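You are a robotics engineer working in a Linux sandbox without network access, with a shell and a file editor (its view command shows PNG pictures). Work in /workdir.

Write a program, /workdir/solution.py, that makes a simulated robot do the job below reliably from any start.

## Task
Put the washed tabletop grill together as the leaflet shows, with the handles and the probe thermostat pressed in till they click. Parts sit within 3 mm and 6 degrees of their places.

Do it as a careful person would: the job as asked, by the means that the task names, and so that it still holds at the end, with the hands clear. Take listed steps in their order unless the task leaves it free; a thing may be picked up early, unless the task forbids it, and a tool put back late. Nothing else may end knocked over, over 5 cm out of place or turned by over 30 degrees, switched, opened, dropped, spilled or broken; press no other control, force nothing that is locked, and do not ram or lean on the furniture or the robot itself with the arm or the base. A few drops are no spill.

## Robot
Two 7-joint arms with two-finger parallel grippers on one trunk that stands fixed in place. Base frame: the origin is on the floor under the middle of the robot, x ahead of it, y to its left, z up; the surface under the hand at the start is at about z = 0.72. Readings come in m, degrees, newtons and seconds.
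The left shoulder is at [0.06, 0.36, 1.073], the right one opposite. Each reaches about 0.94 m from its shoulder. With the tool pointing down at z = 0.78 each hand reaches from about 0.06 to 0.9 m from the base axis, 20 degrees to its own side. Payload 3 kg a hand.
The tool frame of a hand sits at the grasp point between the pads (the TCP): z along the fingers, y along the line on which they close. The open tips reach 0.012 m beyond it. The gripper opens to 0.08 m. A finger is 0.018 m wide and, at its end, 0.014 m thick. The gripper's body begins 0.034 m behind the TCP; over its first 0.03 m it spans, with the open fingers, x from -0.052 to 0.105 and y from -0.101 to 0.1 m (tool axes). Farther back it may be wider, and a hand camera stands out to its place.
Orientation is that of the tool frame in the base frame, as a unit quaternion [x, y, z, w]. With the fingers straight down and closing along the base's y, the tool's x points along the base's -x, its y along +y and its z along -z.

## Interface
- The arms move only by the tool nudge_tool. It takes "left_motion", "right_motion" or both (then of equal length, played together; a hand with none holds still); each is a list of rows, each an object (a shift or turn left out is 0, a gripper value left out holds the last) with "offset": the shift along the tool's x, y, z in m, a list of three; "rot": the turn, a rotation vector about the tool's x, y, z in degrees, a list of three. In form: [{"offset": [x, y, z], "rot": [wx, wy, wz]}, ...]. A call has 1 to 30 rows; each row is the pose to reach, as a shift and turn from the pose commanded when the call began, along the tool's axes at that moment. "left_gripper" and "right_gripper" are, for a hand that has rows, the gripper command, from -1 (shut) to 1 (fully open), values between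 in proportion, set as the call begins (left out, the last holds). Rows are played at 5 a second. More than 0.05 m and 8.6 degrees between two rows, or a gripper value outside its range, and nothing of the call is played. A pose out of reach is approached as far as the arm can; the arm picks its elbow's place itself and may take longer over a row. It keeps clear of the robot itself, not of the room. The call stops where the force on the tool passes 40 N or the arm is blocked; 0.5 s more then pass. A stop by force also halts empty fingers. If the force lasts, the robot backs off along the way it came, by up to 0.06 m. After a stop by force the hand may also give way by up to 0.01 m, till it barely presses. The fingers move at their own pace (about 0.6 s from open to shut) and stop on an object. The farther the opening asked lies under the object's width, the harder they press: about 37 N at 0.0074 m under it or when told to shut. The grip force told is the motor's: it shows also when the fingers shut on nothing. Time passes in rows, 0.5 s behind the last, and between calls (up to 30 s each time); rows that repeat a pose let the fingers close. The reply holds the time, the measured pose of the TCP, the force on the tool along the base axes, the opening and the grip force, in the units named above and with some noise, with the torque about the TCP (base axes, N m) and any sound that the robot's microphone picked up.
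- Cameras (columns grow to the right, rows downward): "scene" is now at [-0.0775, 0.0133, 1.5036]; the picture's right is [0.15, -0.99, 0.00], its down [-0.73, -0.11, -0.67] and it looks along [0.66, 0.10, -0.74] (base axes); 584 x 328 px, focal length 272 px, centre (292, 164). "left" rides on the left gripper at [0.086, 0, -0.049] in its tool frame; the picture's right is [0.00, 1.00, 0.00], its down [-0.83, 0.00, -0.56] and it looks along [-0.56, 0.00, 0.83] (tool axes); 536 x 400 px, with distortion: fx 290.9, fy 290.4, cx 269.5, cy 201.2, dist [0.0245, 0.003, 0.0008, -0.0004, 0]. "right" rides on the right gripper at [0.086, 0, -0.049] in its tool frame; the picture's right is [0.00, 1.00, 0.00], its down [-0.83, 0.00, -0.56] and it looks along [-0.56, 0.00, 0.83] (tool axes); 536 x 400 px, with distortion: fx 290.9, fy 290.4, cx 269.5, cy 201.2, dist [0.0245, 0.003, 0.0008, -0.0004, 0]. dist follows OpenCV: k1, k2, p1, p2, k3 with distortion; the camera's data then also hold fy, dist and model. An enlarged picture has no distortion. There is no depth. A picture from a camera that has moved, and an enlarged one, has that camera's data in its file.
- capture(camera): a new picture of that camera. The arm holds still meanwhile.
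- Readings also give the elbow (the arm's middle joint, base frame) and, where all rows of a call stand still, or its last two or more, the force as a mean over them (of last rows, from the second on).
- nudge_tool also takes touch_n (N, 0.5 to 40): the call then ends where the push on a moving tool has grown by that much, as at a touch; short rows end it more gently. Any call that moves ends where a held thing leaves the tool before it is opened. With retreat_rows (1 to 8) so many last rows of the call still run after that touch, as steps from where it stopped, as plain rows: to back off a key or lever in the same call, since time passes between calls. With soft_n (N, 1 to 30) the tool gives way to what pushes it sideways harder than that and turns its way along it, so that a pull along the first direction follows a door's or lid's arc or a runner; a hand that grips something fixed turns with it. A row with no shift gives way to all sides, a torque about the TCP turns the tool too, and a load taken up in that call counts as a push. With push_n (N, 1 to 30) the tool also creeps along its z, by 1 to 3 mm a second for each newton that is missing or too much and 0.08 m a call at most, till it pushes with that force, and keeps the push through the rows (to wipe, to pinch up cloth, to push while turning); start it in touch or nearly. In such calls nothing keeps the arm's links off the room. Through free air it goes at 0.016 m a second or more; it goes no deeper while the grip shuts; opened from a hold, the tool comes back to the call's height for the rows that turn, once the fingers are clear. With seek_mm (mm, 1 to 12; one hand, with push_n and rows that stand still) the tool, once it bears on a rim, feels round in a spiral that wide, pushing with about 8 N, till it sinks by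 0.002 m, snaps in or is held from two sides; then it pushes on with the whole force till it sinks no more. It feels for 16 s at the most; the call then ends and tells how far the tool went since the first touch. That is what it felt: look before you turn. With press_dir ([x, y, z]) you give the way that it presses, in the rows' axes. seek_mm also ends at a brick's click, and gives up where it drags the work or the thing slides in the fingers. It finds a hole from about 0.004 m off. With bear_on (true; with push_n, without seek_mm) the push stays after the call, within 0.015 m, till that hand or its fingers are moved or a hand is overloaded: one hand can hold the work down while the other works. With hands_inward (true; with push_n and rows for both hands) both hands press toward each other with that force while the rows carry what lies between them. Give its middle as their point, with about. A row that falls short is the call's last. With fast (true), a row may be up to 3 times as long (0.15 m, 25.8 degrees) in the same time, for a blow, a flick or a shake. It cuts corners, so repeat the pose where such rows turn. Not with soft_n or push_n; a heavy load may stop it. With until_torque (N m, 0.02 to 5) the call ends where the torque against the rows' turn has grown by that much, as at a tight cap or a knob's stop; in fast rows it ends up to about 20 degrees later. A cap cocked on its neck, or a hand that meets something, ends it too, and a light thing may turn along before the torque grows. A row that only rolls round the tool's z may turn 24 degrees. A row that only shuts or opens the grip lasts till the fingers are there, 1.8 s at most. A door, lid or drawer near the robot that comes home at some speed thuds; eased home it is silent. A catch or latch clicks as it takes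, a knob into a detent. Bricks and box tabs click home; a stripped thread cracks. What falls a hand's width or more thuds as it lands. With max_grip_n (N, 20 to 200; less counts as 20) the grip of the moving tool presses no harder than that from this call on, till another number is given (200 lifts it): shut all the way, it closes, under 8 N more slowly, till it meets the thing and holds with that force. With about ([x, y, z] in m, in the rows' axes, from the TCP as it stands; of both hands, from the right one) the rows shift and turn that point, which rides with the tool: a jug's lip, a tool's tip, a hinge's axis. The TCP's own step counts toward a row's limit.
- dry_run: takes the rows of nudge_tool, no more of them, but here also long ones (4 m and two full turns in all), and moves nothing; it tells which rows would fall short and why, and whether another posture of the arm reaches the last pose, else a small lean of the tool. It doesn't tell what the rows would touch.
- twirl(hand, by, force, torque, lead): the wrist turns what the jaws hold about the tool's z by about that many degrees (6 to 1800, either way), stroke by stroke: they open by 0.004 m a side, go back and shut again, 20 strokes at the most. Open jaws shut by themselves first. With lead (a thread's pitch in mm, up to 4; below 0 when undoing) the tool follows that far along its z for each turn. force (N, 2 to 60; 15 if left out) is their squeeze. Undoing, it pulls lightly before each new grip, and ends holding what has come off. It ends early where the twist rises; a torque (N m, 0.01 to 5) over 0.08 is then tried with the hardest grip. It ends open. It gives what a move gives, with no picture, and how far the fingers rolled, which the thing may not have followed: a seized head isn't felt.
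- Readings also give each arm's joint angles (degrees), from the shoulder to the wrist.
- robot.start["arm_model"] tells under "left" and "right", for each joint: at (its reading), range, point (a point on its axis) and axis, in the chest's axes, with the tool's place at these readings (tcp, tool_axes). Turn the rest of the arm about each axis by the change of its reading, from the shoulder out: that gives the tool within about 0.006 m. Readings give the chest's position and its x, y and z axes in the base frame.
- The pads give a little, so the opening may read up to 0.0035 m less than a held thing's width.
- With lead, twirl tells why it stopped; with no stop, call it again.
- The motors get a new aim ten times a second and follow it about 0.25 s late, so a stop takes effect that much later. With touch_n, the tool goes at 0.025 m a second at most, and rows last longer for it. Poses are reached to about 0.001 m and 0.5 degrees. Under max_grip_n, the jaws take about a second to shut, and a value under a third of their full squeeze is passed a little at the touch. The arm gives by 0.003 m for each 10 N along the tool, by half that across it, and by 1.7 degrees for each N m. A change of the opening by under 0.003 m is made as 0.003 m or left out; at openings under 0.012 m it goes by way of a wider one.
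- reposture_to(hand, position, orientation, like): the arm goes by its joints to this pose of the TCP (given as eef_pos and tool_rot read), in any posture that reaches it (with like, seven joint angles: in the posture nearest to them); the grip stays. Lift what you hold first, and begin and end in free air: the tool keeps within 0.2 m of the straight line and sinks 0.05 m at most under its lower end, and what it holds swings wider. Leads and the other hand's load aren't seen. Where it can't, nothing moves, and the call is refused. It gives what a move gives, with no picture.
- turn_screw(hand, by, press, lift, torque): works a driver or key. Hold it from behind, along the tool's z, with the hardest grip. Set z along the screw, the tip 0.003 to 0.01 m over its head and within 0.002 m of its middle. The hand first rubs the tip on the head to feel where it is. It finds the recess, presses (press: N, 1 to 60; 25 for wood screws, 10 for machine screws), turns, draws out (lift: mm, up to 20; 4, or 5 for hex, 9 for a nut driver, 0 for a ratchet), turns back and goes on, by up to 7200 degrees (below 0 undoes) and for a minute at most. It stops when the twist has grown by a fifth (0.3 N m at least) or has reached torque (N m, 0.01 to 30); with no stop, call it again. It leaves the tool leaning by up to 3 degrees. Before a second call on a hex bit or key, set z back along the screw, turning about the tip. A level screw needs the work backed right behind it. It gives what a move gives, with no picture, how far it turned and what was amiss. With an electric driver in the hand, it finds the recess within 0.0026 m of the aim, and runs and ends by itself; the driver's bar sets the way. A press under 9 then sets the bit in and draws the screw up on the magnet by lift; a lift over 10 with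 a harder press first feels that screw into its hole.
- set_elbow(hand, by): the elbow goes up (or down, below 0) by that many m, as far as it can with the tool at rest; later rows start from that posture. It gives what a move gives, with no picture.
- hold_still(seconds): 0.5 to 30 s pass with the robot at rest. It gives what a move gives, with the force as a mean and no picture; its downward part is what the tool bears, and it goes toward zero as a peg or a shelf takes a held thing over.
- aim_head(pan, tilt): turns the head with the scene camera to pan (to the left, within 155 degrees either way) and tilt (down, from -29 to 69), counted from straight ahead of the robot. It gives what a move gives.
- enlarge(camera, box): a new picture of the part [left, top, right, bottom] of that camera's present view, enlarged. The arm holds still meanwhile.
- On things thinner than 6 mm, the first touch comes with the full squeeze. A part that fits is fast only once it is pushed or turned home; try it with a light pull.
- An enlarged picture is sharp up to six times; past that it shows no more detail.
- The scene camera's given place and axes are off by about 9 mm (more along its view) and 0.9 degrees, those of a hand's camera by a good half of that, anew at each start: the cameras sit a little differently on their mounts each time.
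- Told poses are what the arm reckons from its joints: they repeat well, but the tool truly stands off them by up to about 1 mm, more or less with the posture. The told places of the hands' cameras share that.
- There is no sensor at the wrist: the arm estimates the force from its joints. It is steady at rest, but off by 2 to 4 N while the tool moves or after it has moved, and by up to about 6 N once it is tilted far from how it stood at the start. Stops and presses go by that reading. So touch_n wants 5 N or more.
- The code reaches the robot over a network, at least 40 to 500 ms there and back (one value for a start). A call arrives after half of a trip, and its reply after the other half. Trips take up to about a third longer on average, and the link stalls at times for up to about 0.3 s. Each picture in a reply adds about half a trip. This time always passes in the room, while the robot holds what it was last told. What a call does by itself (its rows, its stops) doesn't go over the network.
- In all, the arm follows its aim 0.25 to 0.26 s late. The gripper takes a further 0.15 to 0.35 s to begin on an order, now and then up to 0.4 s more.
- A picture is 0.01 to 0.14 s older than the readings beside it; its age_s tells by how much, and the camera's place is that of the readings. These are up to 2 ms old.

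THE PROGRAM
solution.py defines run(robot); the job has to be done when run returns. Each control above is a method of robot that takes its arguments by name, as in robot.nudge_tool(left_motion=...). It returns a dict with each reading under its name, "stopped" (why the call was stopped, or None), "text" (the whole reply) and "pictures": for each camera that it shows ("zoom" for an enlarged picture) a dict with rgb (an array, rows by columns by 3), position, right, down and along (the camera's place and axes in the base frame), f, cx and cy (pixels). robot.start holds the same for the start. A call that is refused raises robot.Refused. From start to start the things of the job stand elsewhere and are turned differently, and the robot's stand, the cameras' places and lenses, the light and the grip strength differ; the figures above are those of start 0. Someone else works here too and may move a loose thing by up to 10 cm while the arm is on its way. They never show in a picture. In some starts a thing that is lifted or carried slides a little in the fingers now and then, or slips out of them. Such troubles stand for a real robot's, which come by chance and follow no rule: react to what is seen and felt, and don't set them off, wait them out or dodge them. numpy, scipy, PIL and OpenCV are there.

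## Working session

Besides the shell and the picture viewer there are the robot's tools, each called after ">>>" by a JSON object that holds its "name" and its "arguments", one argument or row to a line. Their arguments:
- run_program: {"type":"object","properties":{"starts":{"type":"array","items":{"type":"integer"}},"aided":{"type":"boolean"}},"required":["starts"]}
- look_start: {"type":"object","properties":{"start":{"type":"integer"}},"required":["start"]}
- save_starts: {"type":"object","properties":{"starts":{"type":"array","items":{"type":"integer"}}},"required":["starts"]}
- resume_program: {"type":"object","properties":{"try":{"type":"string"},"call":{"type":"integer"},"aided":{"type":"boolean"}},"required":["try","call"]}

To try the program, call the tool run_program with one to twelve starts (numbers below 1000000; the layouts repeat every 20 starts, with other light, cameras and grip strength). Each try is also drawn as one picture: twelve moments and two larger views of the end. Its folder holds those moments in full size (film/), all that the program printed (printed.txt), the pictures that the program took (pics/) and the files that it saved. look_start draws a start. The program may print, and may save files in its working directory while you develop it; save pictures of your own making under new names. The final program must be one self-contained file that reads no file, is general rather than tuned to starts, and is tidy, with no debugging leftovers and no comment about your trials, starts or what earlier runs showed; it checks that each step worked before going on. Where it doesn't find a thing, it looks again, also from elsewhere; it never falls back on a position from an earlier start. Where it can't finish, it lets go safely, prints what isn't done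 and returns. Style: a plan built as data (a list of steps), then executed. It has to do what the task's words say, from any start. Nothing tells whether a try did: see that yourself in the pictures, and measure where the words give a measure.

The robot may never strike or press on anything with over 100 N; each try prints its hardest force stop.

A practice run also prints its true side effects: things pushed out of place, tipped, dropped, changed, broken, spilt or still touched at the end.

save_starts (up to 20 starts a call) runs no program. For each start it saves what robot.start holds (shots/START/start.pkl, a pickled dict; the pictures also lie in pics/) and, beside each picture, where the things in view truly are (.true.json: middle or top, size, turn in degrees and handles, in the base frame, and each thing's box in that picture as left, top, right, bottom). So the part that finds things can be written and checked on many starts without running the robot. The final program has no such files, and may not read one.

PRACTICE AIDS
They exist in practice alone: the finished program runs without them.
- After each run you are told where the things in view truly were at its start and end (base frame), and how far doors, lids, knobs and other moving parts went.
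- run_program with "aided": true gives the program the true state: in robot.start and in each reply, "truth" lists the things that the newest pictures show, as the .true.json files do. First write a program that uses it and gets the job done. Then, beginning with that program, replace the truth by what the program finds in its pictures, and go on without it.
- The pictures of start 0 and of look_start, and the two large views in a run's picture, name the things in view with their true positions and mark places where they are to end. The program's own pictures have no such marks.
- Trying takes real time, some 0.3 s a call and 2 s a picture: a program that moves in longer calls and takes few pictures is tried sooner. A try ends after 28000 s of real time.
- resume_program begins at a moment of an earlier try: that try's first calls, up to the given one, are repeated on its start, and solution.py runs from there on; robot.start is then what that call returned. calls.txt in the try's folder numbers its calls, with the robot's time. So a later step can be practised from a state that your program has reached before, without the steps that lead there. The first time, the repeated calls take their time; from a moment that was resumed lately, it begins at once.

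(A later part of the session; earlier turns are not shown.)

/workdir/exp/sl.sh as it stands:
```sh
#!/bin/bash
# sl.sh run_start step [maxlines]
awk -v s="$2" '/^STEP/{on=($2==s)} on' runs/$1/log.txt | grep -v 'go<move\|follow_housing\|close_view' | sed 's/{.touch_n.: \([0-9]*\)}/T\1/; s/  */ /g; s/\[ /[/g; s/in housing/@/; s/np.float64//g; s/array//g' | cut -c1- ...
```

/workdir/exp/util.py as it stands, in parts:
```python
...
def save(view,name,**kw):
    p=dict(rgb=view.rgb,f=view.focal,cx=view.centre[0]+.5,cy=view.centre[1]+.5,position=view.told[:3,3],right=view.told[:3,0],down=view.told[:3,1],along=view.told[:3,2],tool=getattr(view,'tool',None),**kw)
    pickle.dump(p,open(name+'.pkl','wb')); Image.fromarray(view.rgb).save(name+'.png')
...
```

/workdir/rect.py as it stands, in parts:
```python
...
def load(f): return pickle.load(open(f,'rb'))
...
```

```bash
cd /workdir; ls runs/018_start61 | grep -v pkl | head -100 | tr '\n' ' '; cat exp/sheet.py; python3 exp/sheet.py 1 1 runs/018_start61/f141*.jpg runs/018_start61/f159*.jpg; exp/sl.sh 018_start61 10 30 210
```

```text
calls.txt f001_calibrate_?.jpg f002_calibrate_?.jpg f004_examine_warmer.jpg f005_examine_warmer.jpg f006_examine_warmer.jpg f007_take_chute.jpg f010_line_up_chute.jpg f011_line_up_chute.jpg f014_line_up_chute.jpg f017_verify_chute.jpg f018_take_reflector.jpg f020_close_view_housing.jpg f021_line_up_reflector.jpg f022_line_up_reflector.jpg f025_line_up_reflector.jpg f028_verify_reflector.jpg f029_take_insulator.jpg f032_line_up_insulator.jpg f033_line_up_insulator.jpg f036_line_up_insulator.jpg f039_verify_insulator.jpg f040_take_insulator.jpg f043_line_up_insulator.jpg f046_line_up_insulator.jpg f049_verify_insulator.jpg f050_take_insulator.jpg f053_line_up_insulator.jpg f054_line_up_insulator.jpg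 f057_line_up_insulator.jpg f058_line_up_insulator.jpg f061_verify_insulator.jpg f062_take_insulator.jpg f065_line_up_insulator.jpg f066_line_up_insulator.jpg f069_line_up_insulator.jpg f070_line_up_insulator.jpg f073_verify_insulator.jpg f074_take_element.jpg f075_take_element.jpg f078_line_up_element.jpg f079_line_up_element.jpg f082_line_up_element.jpg f083_line_up_element.jpg f085_close_view_housing.jpg f086_verify_element.jpg f087_take_plate.jpg f089_close_view_housing.jpg f090_line_up_plate.jpg f091_line_up_plate.jpg f093_close_view_housing.jpg f094_line_up_plate.jpg f095_line_up_plate.jpg f098_verify_plate.jpg f099_take_handle.jpg f102_line_up_handle.jpg f103_line_up_handle.jpg f106_line_up_handle.jpg f109_verify_handle.jpg f110_verify_handle.jpg f111_take_handle.jpg f114_line_up_handle.jpg f115_line_up_handle.jpg f118_line_up_handle.jpg f119_line_up_handle.jpg f122_verify_handle.jpg f123_verify_handle.jpg f124_take_guard.jpg f126_close_view_housing.jpg f127_line_up_guard.jpg f130_line_up_guard.jpg f133_verify_guard.jpg f134_verify_guard.jpg f135_take_guard.jpg f138_line_up_guard.jpg f141_line_up_guard.jpg f144_line_up_guard.jpg f147_line_up_guard.jpg f150_line_up_guard.jpg f153_line_up_guard.jpg f156_line_up_guard.jpg f159_line_up_guard.jpg f162_line_up_guard.jpg f165_line_up_guard.jpg f168_line_up_guard.jpg f171_line_up_guard.jpg f174_line_up_guard.jpg f177_line_up_guard.jpg f179_take_guard.jpg f182_line_up_guard.jpg f185_line_up_guard.jpg f188_verify_guard.jpg f190_examine_guard.jpg f191_examine_guard.jpg f192_take_guard.jpg f195_line_up_guard.jpg f198_line_up_guard.jpg f201_line_up_guard.jpg f204_line_up_guard.jpg f207_line_up_guard.jpg import sys,glob
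from PIL import Image,ImageDraw
sc=float(sys.argv[1]); cols=int(sys.argv[2]); fs=[f for p in sys.argv[3:] for f in sorted(glob.glob(p))]
ims=[Image.open(f).convert('RGB') for f in fs]; ims=[i.resize((int(i.width*sc),int(i.height*sc)),Image.LANCZOS).point(lambda v:255*(v/255)**.75) for i in ims]
for i,f in zip(ims,fs): ImageDraw.Draw(i).text((3,3),f.replace('runs/',''),fill=(0,255,255))
rows=[ims[i:i+cols] for i in range(0,len(ims),cols)]
out=Image.new('RGB',(max(sum(i.width for i in r) for r in rows),sum(max(i.height for i in r) for r in rows))); y=0
for r in rows:
    x=0
    for i in r: out.paste(i,(x,y)); x+=i.width
    y+=max(i.height for i in r)
out.save('/workdir/tmp/a.png'); print(out.size)
(1680, 1188)
STEP 10 sloped splash guard call 289 t 627 real 1241
 TAKE sloped splash guard left hold 0 slack 2 at [155.3 -26. 5.5 3.5 -3.7 -90.6] to [5. 129. 44. 0. 0. 0.]
 FIT f124_take_guard 0.94/212 moved [-0.4 -0.8 -0.2 -0.2 0.5 -0. ] @ [154.5 -25.6 5.3 3.8 -3.2 -90.6]
 #295 t648 l go<feel<take n8 T7 err [-0.8 0.1 0.2 -0. -0. 0.2] F [0.8 1.7 0.5] gap 9.9 q 
 #296 t651 l go<feel<take n9 T5 err [0.5 -0.2 -0.2 -0. -0. -0.3] F [0.9 -0.7 -0.3] gap 9.9 q [13 56 9 76 -12 47 -65] 
 #297 t652 l go<take<take n3 err [-0.6 0.5 -0.1 0. 0. 0. ] F [-0.3 0.2 -0.4] gap 9.9 q 
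 #298 t654 l set_gap<take<take n4 g0 err [0. 0. 0. -0.1 -0.1 0.2] F [0. 0.1 -0.4] gap 1.5 q 
 #299 t657 l go<feel<take n10 T14 err [0.6 0.2 0.3 0.1 0.1 -0.2] F [0.5 1.6 -1.3] gap 1.5 q [12 53 9 76 -11 49 -65] 
 FIT f127_line_up_guard 0.90/241 0.94/116 0.87/126 moved [0.4 -0.2 -0.6 -0. -0.2 0.2] @ [5. 128.8 91.1 -0.1 -0.1 0.6]
 FIT f130_line_up_guard 0.88/245 0.93/117 0.82/128 moved [-0.2 -0. 0.1 -0. 0.2 -0. ] @ [3.8 129.7 70. -0.2 0. -0.5]
 #310 t674 l go<feel<insert n18 T8 err [0.1 -0. -7.1 0.2 0.2 -0. ] F [-0.7 2.2 -0.2] gap 1.5 q [12 29 -5 118 5 33 3] stopped in row 16 (left hand): TOUCH 
 #311 t677 l go<insert<insert n7 err [0.3 0.2 0.4 -0.1 -0.2 -0. ] F [-1.3 3.5 0.3] gap 1.5 q 
 INSERT True off [-0.4 -1.9 1.2] clicked False
 #312 t678 l set_gap<let_go<put n4 g10.5 err [0. 0. 0. 0. 0. 0.] F [-0.7 3.2 -0.3] gap 10.5 q 
 FIT f133_verify_guard 0.84/406 0.92/209 0.74/197 moved [0.1 -0.3 1. 1.4 0.5 0.1] @ [5.1 128.7 45. 1.4 0.5 0.1]
 FIT f134_verify_guard 0.84/404 0.93/207 0.74/197 moved [-0.1 -0.3 1.2 1.5 0.7 0.1] @ [4.9 128.7 45.2 1.5 0.7 0.1]
 ISAT True [0.1 -0.3 1. 1.4 0.5 0.1]
 ISAT True [0.1 -0.3 1. 1.4 0.5 0.1]
```

View /workdir/tmp/a.png

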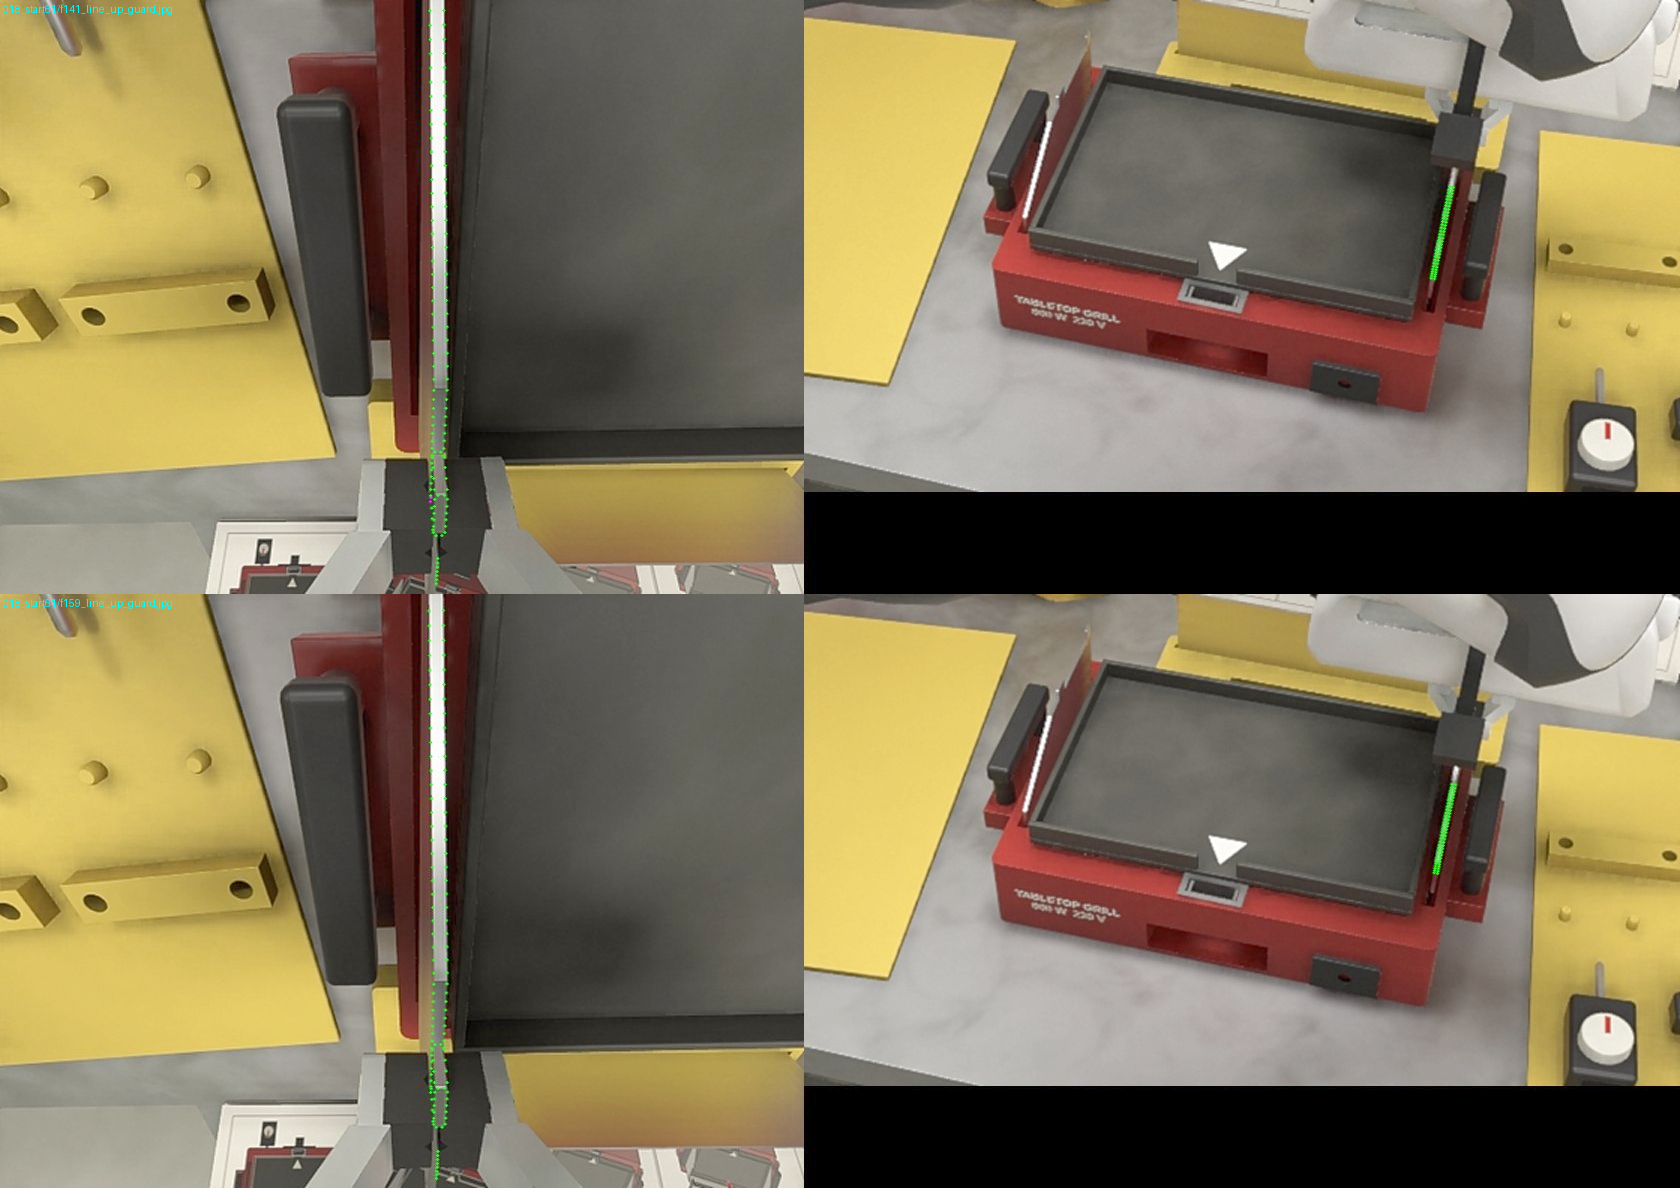

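```bash
cd /workdir; exp/sl.sh 018_start61 11 200 170 | tail -n +51 | grep -v 'feel<put' | head -40; echo; exp/sl.sh 018_start71 11 200 170 | grep 'FIT\|INSERT\|TAKE\|TROUBLE' | head -20
```

```text
 FIT f177_line_up_guard 0.96/176 0.96/118 0.94/58 moved [-0.3 -0. 0. -0. 0.3 -0. ] @ [5.4 -131. 70.1 0.3 0.4 -0.3]
 #389 t787 l go<feel<insert n19 T8 err [-0.5 -0.3 -23. 0.2 0.1 0.2] F [0.9 2.4 0. ] gap 1.5 q [30 37 -1 101 -1 39 30] stopped in row 8 (left hand): TOUCH 
 INSERT False off [-0.6 -0.2 17. ] clicked False
 TROUBLE Trouble('the sloped splash guard does not go into its place') call 390
 #398 t806 l set_gap<let_go<recover n4 g10.5 err [0.4 0. -0.3 0.3 -0.5 0.3] F [1.2 2.2 -0.3] gap 10.5 q 
 RECOGNISE sloped splash guard v [9, 10] [([130.5, -26.4, 5.1, 4. , -3.7, -90.8])] missing 0 scores [0.94, 0.79, 0.78, 0.76] 53s
 TAKE sloped splash guard left hold 0 slack 0 at [130.5 -26.4 5.1 4. -3.7 -90.8] to [5. -129. 44. 0. 0. 0.]
 FIT f179_take_guard 0.93/209 moved [-0.4 -0.9 -0.1 -0.4 0.2 -0.1] @ [129.6 -26. 4.9 3.7 -3.3 -91. ]
 #410 t856 l go<feel<take n8 T7 err [0.4 0.4 -0.1 0.1 0.3 -0. ] F [-0.1 0.8 0.4] gap 9.9 q 
 #411 t859 l go<feel<take n9 T5 err [-0.4 -0.1 0. 0. -0.3 -0.2] F [0.9 1.2 0.7] gap 9.9 q [7 52 16 85 -21 41 -59] 
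 #412 t861 l set_gap<take<take n4 g0 err [0. 0. -0.1 0. 0. 0. ] F [0.7 1.1 0.7] gap 1.5 q 
 #413 t864 l go<feel<take n10 T14 err [0.3 -0. 0.4 0. 0. 0. ] F [0.6 0.9 -2.2] gap 1.5 q [6 49 17 86 -20 43 -59] 
 FIT f182_line_up_guard 0.93/181 0.93/117 0.93/64 moved [-0.1 0.4 -0.4 0.5 -0.1 0.1] @ [4.5 -128.6 91.5 0.4 -0.5 0. ]
 FIT f185_line_up_guard 0.94/181 0.93/119 0.96/62 moved [-0.4 0.2 0.2 0.2 0.2 0.1] @ [4.2 -128.9 71.1 -0.1 0.5 0.1]
 #424 t881 l go<feel<insert n18 T8 err [-0.3 0.2 -6.9 -0.1 -0.1 -0.1] F [0.5 0.4 1.2] gap 1.5 q [24 39 5 99 -4 41 31] stopped in row 16 (left hand): TOUCH 
 #425 t883 l go<insert<insert n7 err [-0.1 -0.6 0.1 -0. -0.1 0.1] F [-0.4 -1. -1. ] gap 1.5 q 
 INSERT True off [0.4 1.8 1.3] clicked False
 #426 t885 l set_gap<let_go<put n4 g10.5 err [0. 0. 0. 0. 0. 0.] F [0.3 0. -0.2] gap 10.5 q 
 FIT f188_verify_guard 0.96/353 0.97/207 0.95/146 moved [0.2 0.1 1.5 -2. 0.6 0. ] @ [5.2 -128.9 45.5 -2. 0.6 0. ]
 ISAT False [0.2 0.1 1.5 -2. 0.6 0. ]
 FIT f190_examine_guard 0.94/430 0.94/214 0.94/216 moved [0.9 0.4 1. -2. -0.1 0. ] @ [5.9 -128.6 45. -2. -0.1 0. ]
 FIT f191_examine_guard 0.94/433 0.95/216 0.93/217 moved [0.8 0.2 -0.9 0. -0.8 0. ] @ [6. -128.7 44.6 -1.9 -0.1 0. ]
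 ISAT False [0.9 0.4 1. -2. -0.1 0. ]
 TAKE sloped splash guard right hold 0 slack 0 at [5.9 -128.6 45. -2. -0.1 0. ] to [5. -129. 44. 0. 0. 0.]
 FIT f192_take_guard 0.89/198 moved [-0.3 -0.5 -0. -0.2 0.3 0.1] @ [5.6 -129.1 45. -2.2 0.2 0.1]
 #444 t922 r go<feel<take n8 T7 err [-0.1 -0.3 -0.3 0.2 -0. -0.1] F [0.1 -1.6 0.2] gap 9.5 q 
 #445 t925 r go<feel<take n9 T5 err [-0.4 0.1 -0.2 -0.4 0.2 0.3] F [0.1 -0.8 1.7] gap 9.5 q [24 47 13 85 -14 50 42] 
 #446 t927 r set_gap<take<take n4 g0 err [0. 0. 0. 0. 0. 0.] F [0. -0.4 1.8] gap 1.5 q 
 #447 t929 r go<feel<take n9 T14 err [0.6 -0.2 0.5 0. 0. 0. ] F [2.1 -1. -0.7] gap 1.5 q [24 45 13 86 -13 52 42] 
 FIT f195_line_up_guard 0.92/163 0.94/99 0.89/64 moved [-0.6 -0.7 -0.6 -0.4 0.1 0.4] @ [4.4 -130.2 91.4 -0.6 0.1 0.6]
 FIT f198_line_up_guard 0.92/161 0.93/99 0.90/62 moved [-1. -0.1 0.2 -0.1 0.6 0.1] @ [4.9 -129.5 70.1 -0.1 0.2 0.1]
 #458 t942 r go<feel<insert n18 T8 err [0.8 0.9 -21. 0.3 -0.2 -0. ] F [-0.3 -1.5 -0.7] gap 1.5 q [24 44 13 89 -13 48 42] stopped in row 9 (right hand): TOUCH 
 INSERT False off [-1. 0.8 15. ] clicked False
 FIT f201_line_up_guard 0.95/159 0.95/97 0.94/62 moved [-0.9 -0.1 0.2 -0.1 0.5 -0. ] @ [5.8 -128.9 70.5 0.1 0.4 -0. ]
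 #463 t948 r go<feel<insert n19 T8 err [0.5 0. -21.6 0.2 0. 0. ] F [-1.4 -2.2 2.2] gap 1.5 q [24 44 13 89 -13 47 42] stopped in row 9 (right hand): TOUCH 
 INSERT False off [-0.9 -0.2 15.6] clicked False
 FIT f204_line_up_guard 0.93/157 0.96/97 0.88/60 moved [-0.8 -0.1 0.1 -0.1 0.5 0. ] @ [5. -127.5 69.7 0.1 0.3 -0. ]
 #469 t956 r go<feel<insert n18 T8 err [-1. 0.4 -23. -0. -0. 0. ] F [0.8 0. 0.8] gap 1.5 q [24 44 13 90 -13 46 42] stopped in row 8 (right hand): TOUCH 
 INSERT False off [0.3 0.2 17. ] clicked False
 FIT f207_line_up_guard 0.92/159 0.94/99 0.88/60 moved [-0.4 0.1 0.1 0. 0.2 -0. ] @ [5.1 -130.4 70.1 0.1 0.2 -0. ]

 TAKE sloped splash guard left hold 10 slack -4 at [148.8 -48.8 6.2 3.7 -3.9 -95.6] to [5. -129. 44. 0. 0. 0.]
 FIT f146_take_guard 0.92/213 moved [0.1 -0.7 0.2 -0.6 0.4 -0.1] @ [148.1 -48.9 6.3 3.6 -3.1 -95.7]
 FIT f149_line_up_guard 0.98/109 0.98/71 0.99/38 moved [-0.8 -0.1 -0.5 -0.1 0.3 0.1] @ [3.3 -128.5 91.2 -0.1 0.4 0.6]
 FIT f152_line_up_guard 0.99/107 0.99/71 0.99/36 moved [-0.6 0. -0.7 0.1 0.3 -0. ] @ [4.1 -129.2 69.4 0. 0.2 0.1]
 INSERT False off [-0.4 -0.7 15.2] clicked False
 FIT f155_line_up_guard 0.97/112 0.97/75 0.99/36 moved [-0.4 0.1 0. 0.1 0.3 0.1] @ [5.3 -128.1 69.2 0. 0.6 -0.2]
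 INSERT False off [-0.9 -0.1 15.3] clicked False
 FIT f158_line_up_guard 0.99/107 0.99/73 0.99/34 moved [-0.4 0.1 0.1 0.1 0.2 -0. ] @ [5.1 -128.4 70.3 0.2 0.5 -0.1]
 INSERT False off [0.5 0.8 11.1] clicked False
 FIT f161_line_up_guard 0.97/107 0.97/73 0.95/34 moved [0. 0.1 0.7 0.1 0.1 -0. ] @ [4.1 -130.8 70.8 0.1 0.2 -0.1]
 INSERT False off [0.5 -0.2 9.7] clicked False
 FIT f164_line_up_guard 0.97/107 0.97/73 0.99/34 moved [0.1 -0. 0.4 -0. 0. 0. ] @ [4.4 -129.3 70. -0.2 0.5 -0.1]
 INSERT False off [0.6 -0.4 10.3] clicked False
 FIT f167_line_up_guard 0.98/107 0.98/73 0.98/34 moved [-0.1 -0.1 -0.3 -0.1 0. 0.1] @ [4.6 -126.4 69.4 -0. -0. 0.6]
 FIT f170_line_up_guard 0.95/107 0.95/73 0.95/34 moved [-0.2 0.1 -0.1 0.1 0.1 -0.1] @ [4.2 -131.6 69.7 -0. 0.6 -0.1]
 INSERT False off [0.2 0.5 10. ] clicked False
 FIT f173_line_up_guard 0.95/107 0.94/73 0.98/34 moved [0.1 0.4 0.3 0.4 0. -0.2] @ [4.9 -132. 70.2 0. 0.3 -0.2]
 INSERT False off [0.3 -0.5 10.1] clicked False
 FIT f176_line_up_guard 0.92/109 0.91/75 0.99/34 moved [-0.3 -0.3 -0.2 -0.3 0.1 0.2] @ [4.1 -127.9 69.9 -0.4 0.3 0.2]
 INSERT False off [0.5 0.9 9.9] clicked False
```

```bash
cd /workdir; cat src/d_vision.py; grep -n "def side_guard_shape" -A32 src/c_parts.py
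```

```text
# --------------------------------------------------------------------------------------------------------- vision

class View:
    """A picture without distortion. Its camera's told pose is mended by the shared array mount."""

    def __init__(self, picture, mount=None, blockers=()):
        self.rgb = np.ascontiguousarray(picture["rgb"])
        self.smooth = cv2.GaussianBlur(self.rgb.astype(np.float32), (0, 0), 0.7)
        self.focal = picture["f"]
        self.centre = np.array([picture["cx"], picture["cy"]]) - 0.5
        self.size = np.array(self.rgb.shape[1::-1])
        u, _, v = np.linalg.svd(np.c_[picture["right"], picture["down"], picture["along"]])
        self.told = shift(*picture["position"])
        self.told[:3, :3] = u @ v
        self.mount = np.eye(4) if mount is None else mount
        self.blockers = list(blockers)
        self.usual = float(np.median(self.smooth[::3, ::3].max(2)))
        grain = cv2.Sobel(self.smooth, cv2.CV_32F, 1, 0, scale=1 / 8)
        self.grain = max(float(np.percentile(np.linalg.norm(grain[::3, ::3], axis=2), 30)), 0.3)

    @property
    def pose(self):
        return self.told @ self.mount

    def project(self, points):
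        local = apply(inv(self.pose), points)
        return self.focal * local[..., :2] / np.maximum(local[..., 2:], 1e-3) + self.centre

    def shows(self, points, border=4, others=()):
        """Which points lie in the picture and are hidden by nothing that is known."""
        pixels = self.project(points)
        seen = np.all((pixels > border) & (pixels < self.size - 1 - border), -1)
        for shape, pose in self.blockers + list(others):
            back = inv(pose)
            seen[seen] = ~shape.hides(apply(back, self.pose[:3, 3]), apply(back, points[seen]), 0.4 * MM)
        return seen

    def sample(self, pixels, image=None):
        pixels = pixels.astype(np.float32)
        image = self.smooth if image is None else image
        return cv2.remap(image, pixels[..., 0], pixels[..., 1], cv2.INTER_LINEAR, borderMode=cv2.BORDER_REPLICATE)

    def colours(self, points):
        return self.sample(self.project(np.reshape(points, (1, -1, 3))))[0]

    def ground(self, pixels, height):
        """Where the rays through the pixels meet a level plane."""
        pixels = np.atleast_2d(pixels)
        rays = np.c_[(pixels - self.centre) / self.focal, np.ones(len(pixels))] @ self.pose[:3, :3].T
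        return self.pose[:3, 3] + rays * ((height - self.pose[2, 3]) / np.minimum(rays[:, 2:], -0.05))


class Edges:
    """The edges of a shape that a view should show, and the picture's contrast across each of them.

    Offsets are counted in pixels, or in steps of FINEST where the pixels are finer than the shapes are exact.
    """
    STEP, FINEST = 0.5, 0.4 * MM

    def __init__(self, view, shape, pose, reach, others=()):
        to_camera = inv(view.pose) @ pose
        eye = inv(to_camera)[:3, 3]
        points, tangents, bright, marks = shape.outline(eye, pose[2, :3])
        seen = np.linalg.norm(np.cross(unit(points - eye), tangents), axis=1) > 0.25
        seen[seen] = view.shows(apply(pose, points[seen]), others=others)
        seen[seen] = ~shape.hides(eye, points[seen], -0.12 * MM)
        self.index, self.count = np.flatnonzero(seen), int(seen.sum())
        points, tangents, bright, self.marks = points[seen], tangents[seen], bright[seen], marks[seen]
        self.pixels = view.project(apply(pose, points))
        along = unit(view.project(apply(pose, points + tangents * 1e-4)) - self.pixels)
        self.normals = along[:, ::-1] * (-1, 1)
        local = apply(to_camera, points)
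        coarse = np.maximum(self.FINEST * view.focal / local[:, 2:], 1)
        pull = np.c_[self.normals, -np.sum(self.normals * local[:, :2], 1) / local[:, 2]]
        pull *= view.focal / local[:, 2:] / coarse
        self.by_camera = -np.c_[pull, np.cross(local, pull)]
        pull = pull @ to_camera[:3, :3]
        self.by_pose = np.c_[pull, np.cross(points, pull)]
        self.polarity = np.sign(np.round(np.sum(pull * bright, 1), 6))
        self.floor = 1.2 * view.grain + 0.8
        self.offsets = np.arange(-int(reach / self.STEP) - 1, int(reach / self.STEP) + 2) * self.STEP
        self.contrast = np.zeros((self.count, len(self.offsets)))
        if self.count:
            across = np.r_[self.offsets - self.STEP, self.offsets[-2:] + self.STEP]
            line = self.pixels[:, None] + across[:, None] * (coarse * self.normals)[:, None]
            colour = sum(view.sample(line + k * (coarse * along)[:, None]) for k in (-1.5, 0, 1.5)) / 3
            change = (colour[:, 2:] - colour[:, :-2]) / (2 * self.STEP)
            self.contrast = np.linalg.norm(change, axis=2)
            self.contrast[change.sum(2) * self.polarity[:, None] < 0] = 0

    def response(self):
        return self.contrast ** 2 / (self.contrast ** 2 + (2.5 * self.floor) ** 2)

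    def nearest(self, width):
        """For each edge point the offset of the best edge near it, in pixels, and how clear that edge is."""
        c = self.contrast
        peaks = (c[:, 1:-1] >= c[:, :-2]) & (c[:, 1:-1] > c[:, 2:]) & (c[:, 1:-1] > self.floor)
        merit = peaks * np.sqrt(c[:, 1:-1]) * np.exp(-0.5 * (self.offsets[1:-1] / width) ** 2)
        rows, best = np.arange(self.count), merit.argmax(1) + 1
        left, top, right = (c[rows, best + k] for k in (-1, 0, 1))
        part = np.clip(0.5 * (left - right) / np.minimum(left - 2 * top + right, -1e-6), -0.5, 0.5)
        return self.offsets[best] + part * self.STEP, peaks.any(1) * self.response()[rows, best]

    def weigh(self, width):
        """Offsets, and weights for them that fade where an edge lies farther off than width."""
        offsets, clear = self.nearest(width)
        return offsets, clear / (1 + (2 * offsets / width) ** 2) ** 2


@dataclass
class Fit:
    pose: np.ndarray
    score: float = 0.0
    count: int = 0          # how many edge points it rests on
    views: int = 0          # how many views show enough of them


def coarse_fit(shape, pose, views, doubt, others):
    """The pose within the doubt at which the edges meet the most contrast."""
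    rng = np.random.default_rng(0)
    probes = [Edges(view, shape, pose, 0, others) for view in views]
    reaches = [min(2.5 * np.percentile(np.linalg.norm(e.by_pose @ doubt, axis=1), 90) + 3, 70) if e.count else 0
               for e in probes]
    if max(reaches) < 5:
        return pose
    found = [Edges(view, shape, pose, max(reaches), others) for view in views]
    response = np.vstack([e.response() for e in found])
    slopes = np.vstack([e.by_pose for e in found]) @ doubt / Edges.STEP
    keep = np.linspace(0, len(response) - 1, min(len(response), 400)).astype(int)
    response, slopes = response[keep], slopes[keep]
    response -= gaussian_filter1d(response, 12, axis=1, mode="nearest") * 0.7
    middle, rows = response.shape[1] // 2, np.arange(len(response))
    steps = np.vstack([np.zeros(6), rng.normal(size=(3000, 6)) * 1.1])
    for blur, scatter in zip(np.geomspace(max(max(reaches) / 8, 1.2), 1.2, 5), np.geomspace(0.4, 0.04, 5)):
        blurred = gaussian_filter1d(response, blur, axis=1, mode="nearest")
        at = np.clip(np.rint(steps @ slopes.T).astype(int) + middle, 0, 2 * middle)
        merit = blurred[rows, at].mean(1) * (1 - 0.004 * np.sum(steps ** 2, 1))
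        best = steps[np.argsort(-merit)[:25]]
        steps = np.vstack([best, np.repeat(best, 40, 0) + rng.normal(size=(1000, 6)) * scatter])
    return pose @ as_pose(doubt @ best[0])


def fit(shape, pose, views, doubt, others=()):
    """Fits a shape's edges to the views, beginning at a pose that may be off by the doubt."""
    start, trust = pose, np.linalg.inv(doubt @ doubt.T)
    pose = coarse_fit(shape, pose, views, doubt, others)
    for width in (3.0, 2.0, 1.5, 1.2, 1.0, 1.0):
        matrix, vector = trust.copy(), -trust @ as_step(inv(start) @ pose)
        hits, marks = [], []
        for view in views:
            edges = Edges(view, shape, pose, 2 * width + 0.5, others)
            offsets, weights = edges.weigh(width)
            weights *= min(1, 100 / max(edges.count, 1))
            matrix += edges.by_pose.T @ (edges.by_pose * weights[:, None])
            vector += edges.by_pose.T @ (weights * offsets)
            hits.append(edges.nearest(width)[1] * np.exp(-(offsets / 1.3) ** 4))
            marks.append(edges.marks > 0)
        pose = pose @ as_pose(np.linalg.solve(matrix, vector))
    showing, hits, marks = sum(len(each) > 25 for each in hits), np.concatenate(hits), np.concatenate(marks)
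    weights = 1 + marks * 0.3 * len(hits) / max(marks.sum(), 8)
    return Fit(pose, hits @ weights / max(weights.sum(), 30), len(hits), showing)


def edge_maps(view, centre, half, step):
    """For the picture laid flat on a level grid: how well edges answer in 24 directions, by their sign or not."""
    axis = (np.arange(4 * half + 2) - 2 * half - 0.5) * step / 2
    pixels = view.project(np.stack([*np.meshgrid(axis, axis), np.zeros((len(axis),) * 2)], -1) + centre)
    inside = np.all((pixels > 2) & (pixels < view.size - 3), -1)
    pitch = step / 2 * view.focal / np.linalg.norm(view.pose[:3, 3] - centre)
    flat = view.sample(pixels, cv2.GaussianBlur(view.smooth, (0, 0), max(0.4 * pitch, 0.3)))
    dx, dy = (cv2.Sobel(flat, cv2.CV_32F, k, 1 - k, scale=1 / 8 / pitch) for k in (1, 0))
    dx, dy, power, *double = (cv2.resize(inside * image.sum(2), None, fx=0.5, fy=0.5, interpolation=cv2.INTER_AREA)
                              for image in (dx, dy, dx * dx + dy * dy, dx * dx - dy * dy, 2 * dx * dy))
    double = double / (power + (1.5 + 1.5 * view.grain) ** 2)

    @functools.cache
    def answer(signed, sector):
        angle = sector * np.pi / 12
        edge = np.maximum(double[0] * np.cos(2 * angle) + double[1] * np.sin(2 * angle), 0).astype(np.float32)
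        if signed:
            edge *= dx * np.cos(angle) + dy * np.sin(angle) > 0
        return cv2.GaussianBlur(edge, (0, 0), 0.8) - 0.7 * cv2.blur(edge, (13, 13))
    return answer


def search(view, shape, rest, centre, radius, grid, sweep=360.0, keep=5):
    """Candidates for a shape's pose, found by sliding the edges that show from above over the picture laid flat.

    rest is the shape's pose on its support. It is turned about the upright through the sweep, in degrees, and moved
    within the radius round the centre; grid is the step in millimetres.
    """
    points, tangents, bright, _ = shape.outline(apply(inv(rest), Z), rest[2, :3])
    eyes = [apply(inv(rest), (x, y, 1)) for x, y in itertools.product((0.2, -0.2), repeat=2)]
    used = sum(shape.hides(eye, points, -0.12 * MM) for eye in eyes) <= 1
    points, tangents, bright = apply(rest, points), tangents @ rest[:3, :3].T, bright @ rest[:3, :3].T
    used = np.flatnonzero(used & (abs(tangents[:, 2]) < 0.7))
    used = used[np.linspace(0, len(used) - 1, min(len(used), 130)).astype(int)]
    points, tangents, bright = points[used], tangents[used], bright[used]
    signed = np.linalg.norm(bright[:, :2], axis=1) > 0.3
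    facing = np.where(signed, np.arctan2(bright[:, 1], bright[:, 0]), np.arctan2(tangents[:, 0], -tangents[:, 1]))
    sides = np.where(abs(tangents[:, 0]) > abs(tangents[:, 1]), points[:, 1] > 0, 2 + (points[:, 0] > 0))

    step, extent = grid * MM, np.linalg.norm(points[:, :2], axis=1).max()
    inner, margin = int(radius / step), int(extent / step) + 2
    levels = np.rint((points[:, 2].max() - points[:, 2]) / (3.5 * step)).astype(int)
    maps = {level: edge_maps(view, centre + Z * points[levels == level, 2].mean(), inner + margin, step)
            for level in set(levels)}

    size, turns = 2 * inner + 1, int(np.radians(sweep) * extent / (1.6 * step)) + 1
    best, best_yaw = np.full((size, size), -1, np.float32), np.zeros((size, size))
    for yaw in ((np.arange(turns) + 0.5) / turns - 0.5) * sweep:
        offsets = np.rint(apply(turn(z=yaw), points)[:, :2] / step).astype(int) + margin
        sectors = np.rint((facing + np.radians(yaw)) * 12 / np.pi).astype(int) % np.where(signed, 24, 12)
        sums = np.zeros((4, size, size), np.float32)
        for (i, j), side, level, sign, sector in zip(offsets, sides, levels, signed, sectors):
            sums[side] += maps[level](sign, sector)[j:j + size, i:i + size]
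        total = np.sqrt(np.maximum(sums, 0)).sum(0)
        best_yaw[total > best] = yaw
        np.maximum(best, total, out=best)
    rows, columns = np.nonzero((best == cv2.dilate(best, np.ones((7, 7)))) & (best > 0))
    order = np.argsort(-best[rows, columns])[:keep]
    return [shift(*centre) @ shift((i - inner) * step, (j - inner) * step) @ turn(z=best_yaw[j, i]) @ rest
            for j, i in zip(rows[order], columns[order])]


def calibrate(pad_view, shape, pose, doubt, views, sightings):
    """Finds how a camera truly sits on its hand, from views of one standing shape and a view of the pads.

    sightings are the shape's poses as each view alone gives them. The views' shared mount is changed in place.
    Returns the shape's pose, a factor for the focal length, and how far the views stray from their told poses.
    """
    mount, start, factor, pads_show = pad_view.mount, pose, 1.0, False
    told = [view.told for view in (pad_view, *views)]
    for view, sighting in zip(views, sightings):
        view.told = pose @ inv(sighting) @ view.told
    views = [pad_view, *views]
    allowed = np.diag(block_diag(doubt, spread(6, 6, 9, 1, 1, 1), 0.005, spread(0.1, 0.1, 0.1, 0.15, 0.15, 0.15),
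                                 *[spread(0.6, 0.6, 0.6, 0.08, 0.08, 0.08)] * len(sightings)))
    for stage, width in enumerate((3.0, 3.0, 2.0, 2.0, 2.0, 1.5, 1.2, 1.0, 1.0)):
        if stage == 3:
            pads = fit(PADS, pad_view.tool, [pad_view], spread(1.5, 1.5, 2, 0.1, 0.1, 0.2))
            pads_show = pads.score > 0.65 and apart(pads.pose, pad_view.tool)[0] < 6 * MM
            pad_view.told = pad_view.tool @ inv(pads.pose) @ pad_view.told
        state = np.concatenate([as_step(inv(start) @ pose), as_step(mount), [factor - 1]]
                               + [as_step(inv(first) @ view.told) for first, view in zip(told, views)])
        matrix, vector = np.diag(allowed ** -2), -state / allowed ** 2
        for i, view in list(enumerate(views))[not pads_show:]:
            edges = Edges(view, shape, pose, 2 * width + 0.5) if i else Edges(view, PADS, view.tool, 2 * width + 0.5)
            offsets, weights = edges.weigh(width)
            slopes = np.zeros((edges.count, len(allowed)))
            slopes[:, 0:6] = edges.by_pose * (i > 0)
            slopes[:, 6:12] = slopes[:, 13 + 6 * i:19 + 6 * i] = edges.by_camera
            slopes[:, 12] = np.sum((edges.pixels - view.centre) * edges.normals, 1)
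            matrix += 4 * slopes.T @ (slopes * weights[:, None])
            vector += 4 * slopes.T @ (weights * offsets)
        step = np.linalg.solve(matrix, vector)
        pose, mount[:], factor = pose @ as_pose(step[0:6]), mount @ as_pose(step[6:12]), factor * (1 + step[12])
        for i, view in enumerate(views):
            view.told = view.told @ as_pose(step[13 + 6 * i:19 + 6 * i])
            view.focal *= 1 + step[12]
    return pose, factor, max(apart(first, view.told)[0] for first, view in zip(told, views))


104:def side_guard_shape():
105-    s = Shape(2)
106-    s.prism([(-70, -1, 0), (70, -1, 0), (70, -1, 62), (-15, -1, 62), (-70, -1, 30)], (0, 2, 0))
107-    s.box((1, 13), (-1, 1), (62, 70), mark=1)
108-    s.box((63, 70), (-1, 1), (62, 70), mark=1)
109-    for y in (1, -1):
110-        for a, b in (((70, 20), (70, 62)), ((63, 62), (13, 62)), ((1, 62), (-15, 62)), ((-15, 62), (-70, 30)),
111-                     ((-70, 30), (-70, 20))):
112-            s.line((a[0], y, a[1]), (b[0], y, b[1]))
113-    return s
114-
115-
116-def back_guard_shape():
117-    s = Shape(2.5)
118-    s.block((-120, 120), (-1, 1), (0, 70))
119-    for y in (1, -1):
120-        s.line((-120, y, 70), (120, y, 70))
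121-        for x in (120, -120):
122-            s.line((x, y, 20), (x, y, 70), mark=1)
123-    return s
124-
125-
126-def warmer_shape():
127-    s = Shape(3)
128-    s.block((-23, 23), (-139, 139), (10, 11.7))
129-    for side in (1, -1):
130-        s.box(sorted((23 * side, 21.1 * side)), (-139, 139), (10, 20))
131-        s.block((-23, 23), sorted((138.8 * side, 137 * side)), (0, 11.7))
132-        s.loop([(x, 138.8 * side, z) for x, z in ((-23, 0), (-23, 11.7), (23, 11.7), (23, 0))], mark=1)
133-    return s
134-
135-
136-def thermostat_shape():
```

```bash
cd /workdir; exp/sl.sh 018_start70 11 200 200 | grep -v 'feel<put' | head -24; ls runs/018_start70/trouble* runs/018_start70/*.png runs/018_start70/film | tr '\n' ' '; grep -h "TROUBLE" runs/01[78]_*/log.txt | sed 's/ call.*//; s/<__main__[^>]*>//; s/Part(kind=Kind(name=//' | cut -c1-120 | sort | uniq -c | sort -rn
```

```text
STEP 11 sloped splash guard call 337 t 702 real 1386
 TAKE sloped splash guard left hold 0 slack -2 at [147.2 -44.9 4.7 3.3 -3.5 -89.6] to [5. -129. 44. 0. 0. 0.]
 FIT f134_take_guard 0.93/198 moved [-0.1 0.2 -0.1 -0.4 0.5 -0. ] @ [147.5 -44.9 4.6 3.4 -2.8 -89.6]
 #341 t715 l go<feel<take n8 T7 err [0.2 0.3 -0.6 -0.1 0.2 -0.1] F [-0.1 -1.3 0.6] gap 10.6 q 
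 #342 t718 l go<feel<take n10 T5 err [0.1 -0.3 -0.1 -0.2 -0.3 0.3] F [1.1 -1.4 1.5] gap 10.6 q [18 65 2 59 -5 50 -67] 
 #343 t719 l go<take<take n3 err [-0.1 0.2 0.1 0. 0. 0. ] F [1.7 -1. 1. ] gap 10.6 q 
 #344 t721 l set_gap<take<take n4 g0 err [0. 0. 0. -0. 0. -0.2] F [2.1 -1. 1.2] gap 1.3 q 
 #345 t724 l go<feel<take n10 T14 err [0.1 -0.1 -0.2 0. -0. 0.2] F [1.4 -0.6 -2.5] gap 1.3 q [18 62 3 61 -6 51 -67] 
 TROUBLE Lost('the sloped splash guard slipped out of the fingers') call 346
 #348 t728 l set_gap<let_go<recover n4 g9.0 err [-0.2 -0. 0.1 0. 0. 0. ] F [1.7 -0.8 -1.7] gap 9.9 q 
 FIT f136_examine_guard 0.38/434 0.37/222 0.42/212 moved [1.1 3.6 6.2 0.1 -1.7 -1.1] @ [81.1 -17.2 62.8 -7.5 6.5 -90.8]
 FIT f137_examine_guard 0.47/424 0.39/212 0.55/212 moved [3.5 0.3 -1. 6.4 2. 0.6] @ [75.9 8. 54. -1.9 2.9 -89.3]
 RECOGNISE sloped splash guard v [11, 12] [] missing 1 scores [0.72, 0.71, 0.66, 0.66] 104s
 RECOGNISE sloped splash guard v [13, 14] [] missing 1 scores [0.56, 0.56, 0.52, 0.51] 25s
 FIT f138_examine_guard 0.34/397 0.34/212 0.36/185 moved [-0.8 -4.8 -3.8 8. 2.3 -4.4] @ [172.3 -46.6 -7. 16.5 -11.3 -93.1]
 FIT f139_examine_guard 0.42/396 0.36/211 0.49/185 moved [1.1 -2.5 -3.7 9.2 3.4 -4. ] @ [174.4 -57.4 -6.6 17.9 -11.5 -92.5]
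 RECOGNISE sloped splash guard v [13, 14] [] missing 1 scores [0.56, 0.56, 0.52, 0.51] 71s
 RECOGNISE sloped splash guard v [15, 16] [([80.9, 17.4, 67.9, -0.3, 0.6, 90.1])] missing 0 scores [0.88, 0.87, 0.87, 0.79] 45s
 TAKE sloped splash guard left hold 5 slack 0 at [80.9 17.4 67.9 -0.3 0.6 90.1] to [5. -129. 44. 0. 0. 0.]
 FIT f140_take_guard 0.87/176 moved [-0.2 1.1 0.1 -1.3 -0.2 -0. ] @ [79.8 17.2 68. -1.2 -0.5 90.1]
 #383 t888 l go<feel<take n8 T7 err [0.4 0. -0.8 0.2 0.1 0.1] F [1.1 -2.3 0.5] gap 9.6 q 
 #384 t891 l go<feel<take n10 T5 err [-0.4 -0.7 0.4 0.2 0.1 0.1] F [2.4 -1.9 0.6] gap 9.6 q [3 42 12 91 -11 47 -72] 
 #385 t892 l set_gap<take<take n4 g0 err [0.3 0.6 0. -0.1 -0.4 -0.3] F [1.8 -3.1 0.2] gap 0.0 q 
 TROUBLE Lost('the sloped splash guard did not come between the fingers as it should') call 385
runs/018_start70/film.png runs/018_start70/trouble0221.jpg runs/018_start70/trouble0347.jpg runs/018_start70/trouble0386.jpg runs/018_start70/trouble0397.jpg runs/018_start70/trouble0476.jpg runs/018_start70/trouble0517.jpg runs/018_start70/trouble0552.jpg runs/018_start70/trouble0587.jpg runs/018_start70/trouble0620.jpg runs/018_start70/trouble0650.jpg runs/018_start70/trouble0694.jpg runs/018_start70/trouble0733.jpg runs/018_start70/trouble0837.jpg  runs/018_start70/film: 00_0s.png 01_44s.png 02_171s.png 03_243s.png 04_384s.png 05_530s.png 06_827s.png 07_1198s.png 08_1591s.png 09_1858s.png 10_2336s.png 11_2677s.png      20  TROUBLE Lost('the sloped splash guard is not where it was')
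     11  TROUBLE(choose) Lost('the bun warmer cannot be brought to its place by either hand')
     10  TROUBLE Lost('the sloped splash guard did not come between the fingers as it should')
      9  TROUBLE Trouble('the sloped splash guard does not go into its place')
      8  TROUBLE Lost('the sloped splash guard is not free to be grasped')
      7  TROUBLE(choose) Lost('the probe thermostat cannot be brought to its place by either hand')
      5  TROUBLE(choose) Trouble('no probe thermostat is to be found')
      5  TROUBLE(choose) Lost('the sloped splash guard cannot be brought to its place by either hand')
      3  TROUBLE(choose) Trouble('no sloped splash guard is to be found')
      3  TROUBLE(choose) Trouble('no grease cup is to be found')
      3  TROUBLE Lost('the probe thermostat is not where it was')
      3  TROUBLE Lost('the carrying handle slipped out of the fingers')
      2  TROUBLE(choose) Trouble('no carrying handle is to be found')
      2  TROUBLE Lost('the sloped splash guard slipped out of the fingers')
      1  TROUBLE(choose) Trouble('no bun warmer is to be found')
      1  TROUBLE Trouble('the sloped splash guard cannot be made out in the fingers')
      1  TROUBLE Lost('the probe thermostat slipped out of the fingers')
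      1  TROUBLE Lost('the probe thermostat has not stayed in its place')
      1  TROUBLE Lost('the long splash guard is not where it was')
      1  TROUBLE Lost('the insulator is not where it was')
      1  TROUBLE Lost('the grease cup is not where it was')
      1  TROUBLE Lost('the grease chute is not where it was')
      1  TROUBLE Lost('the cooking plate slipped out of the fingers')
      1  TROUBLE Lost('the carrying handle is not free to be grasped')
      1  TROUBLE Lost('the bun warmer is not free to be grasped')
```

```bash
cd /workdir; cat tmp/v.py | head -20; python3 - <<'E'
import pickle
from PIL import Image
ims=[Image.fromarray(pickle.load(open(f'runs/018_start70/v{n}.pkl','rb'))['rgb']) for n in (11,12,13,14)]
o=Image.new('RGB',(1072,800))
for i,m in enumerate(ims): o.paste(m,(536*(i%2),400*(i//2)))
o.save('tmp/a.png')
E
grep -n -B3 -A3 "left the tool\|SOUND" runs/018_start70/log.txt | sed -n 1,60p | cut -c1-220 | grep -v FIT; grep -n "^ *34[5-8]" runs/018_start70/calls.txt | cut -c1-200
```

```text
from exp.refit import *
ims=[]
for f in sys.argv[2:]:
    v=unpack(pickle.load(open(f,'rb'))); ims.append(Image.fromarray(v.rgb))
s=float(sys.argv[1]); ims=[i.resize((int(i.width*s),int(i.height*s)),Image.LANCZOS) for i in ims]
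W=ims[0].width; H=ims[0].height; out=Image.new('RGB',(2*W,H*((len(ims)+1)//2)))
for k,i in enumerate(ims): out.paste(i,(k%2*W,k//2*H))
out.save('tmp/a.png')
339-   #272 t585 l go<move<settle n3   err [-0.2 -0.3  0.3 -0.   0.4  0. ] F [ 0.8 -0.5  0.4] gap 15.4 q   
340-   #273 t589 l go<feel<insert n16  {'touch_n': 8} err [ 0.1 -0.1 -7.9 -0.   0.4  0. ] F [ 0.  -1.2  1.6] gap 15.4 q [ 20  35 -16 113  15  34  -6] stopped in row 14 (left hand): TOUCH 
341-   #274 t591 l go<feel<press_home n9  {'touch_n': 16} err [ 0.3 -0.2 -7.8 -0.1 -0.2  0. ] F [-0.2 -1.1  2.7] gap 15.4 q [ 20  35 -16 114  15  33  -6] stopped in row 9 (left hand): TOUCH 
342:   #275 SOUND ['heard: snap']
343-   #275 t594 l go<feel<press_home n11  {'touch_n': 25} err [ 0.4  0.4 -8.6  0.2  0.2 -0.1] F [-9.5 -1.  21.4] gap 15.4 q [ 20  35 -16 113  16  34  -6]  
344-   #276 t596 l go<move<press_home n3   err [-0.  -0.   2.  -0.  -0.1  0.1] F [ 1.1 -1.5 -1.4] gap 15.4 q   
345-  INSERT True off [-0.4  0.3  0.6] clicked True
--
377-   #301 t637 r go<move<press_home n3   err [ 0.3 -0.1  0.1  0.1  0.1 -0. ] F [ 0.5 -0.7  1.4] gap 15.4 q   
378-   #302 t640 r go<feel<press_home n12  {'touch_n': 25} err [-0.7  0.2 -9.2 -0.1 -0.2 -0.1] F [-5.9 -1.7 18.8] gap 15.4 q [ 41  50 -11  85  11  47  25]  
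379-   #303 t642 r go<move<press_home n3   err [-0.2 -0.2 -0.2  0.   0.2 -0. ] F [-0.9  0.   2.5] gap 15.4 q   
380:   #304 SOUND ['heard: snap']
381-   #304 t645 r go<feel<press_home n15  {'touch_n': 30} err [ -0.2   0.1 -11.4  -0.3  -0.3  -0.1] F [-6.4 -4.6 22.5] gap 15.4 q [ 41  50 -11  85  11  46  25]  
382-   #305 t647 r go<move<press_home n3   err [0. 0. 2. 0. 0. 0.] F [ 1.1  0.1 -2.3] gap 15.4 q   
383-  INSERT True off [0.2 0.2 0.4] clicked True
345:345 723.7 s nudge_tool
346:346 725.4 s nudge_tool
347:347 725.6 s enlarge
348:348 727.5 s nudge_tool
```

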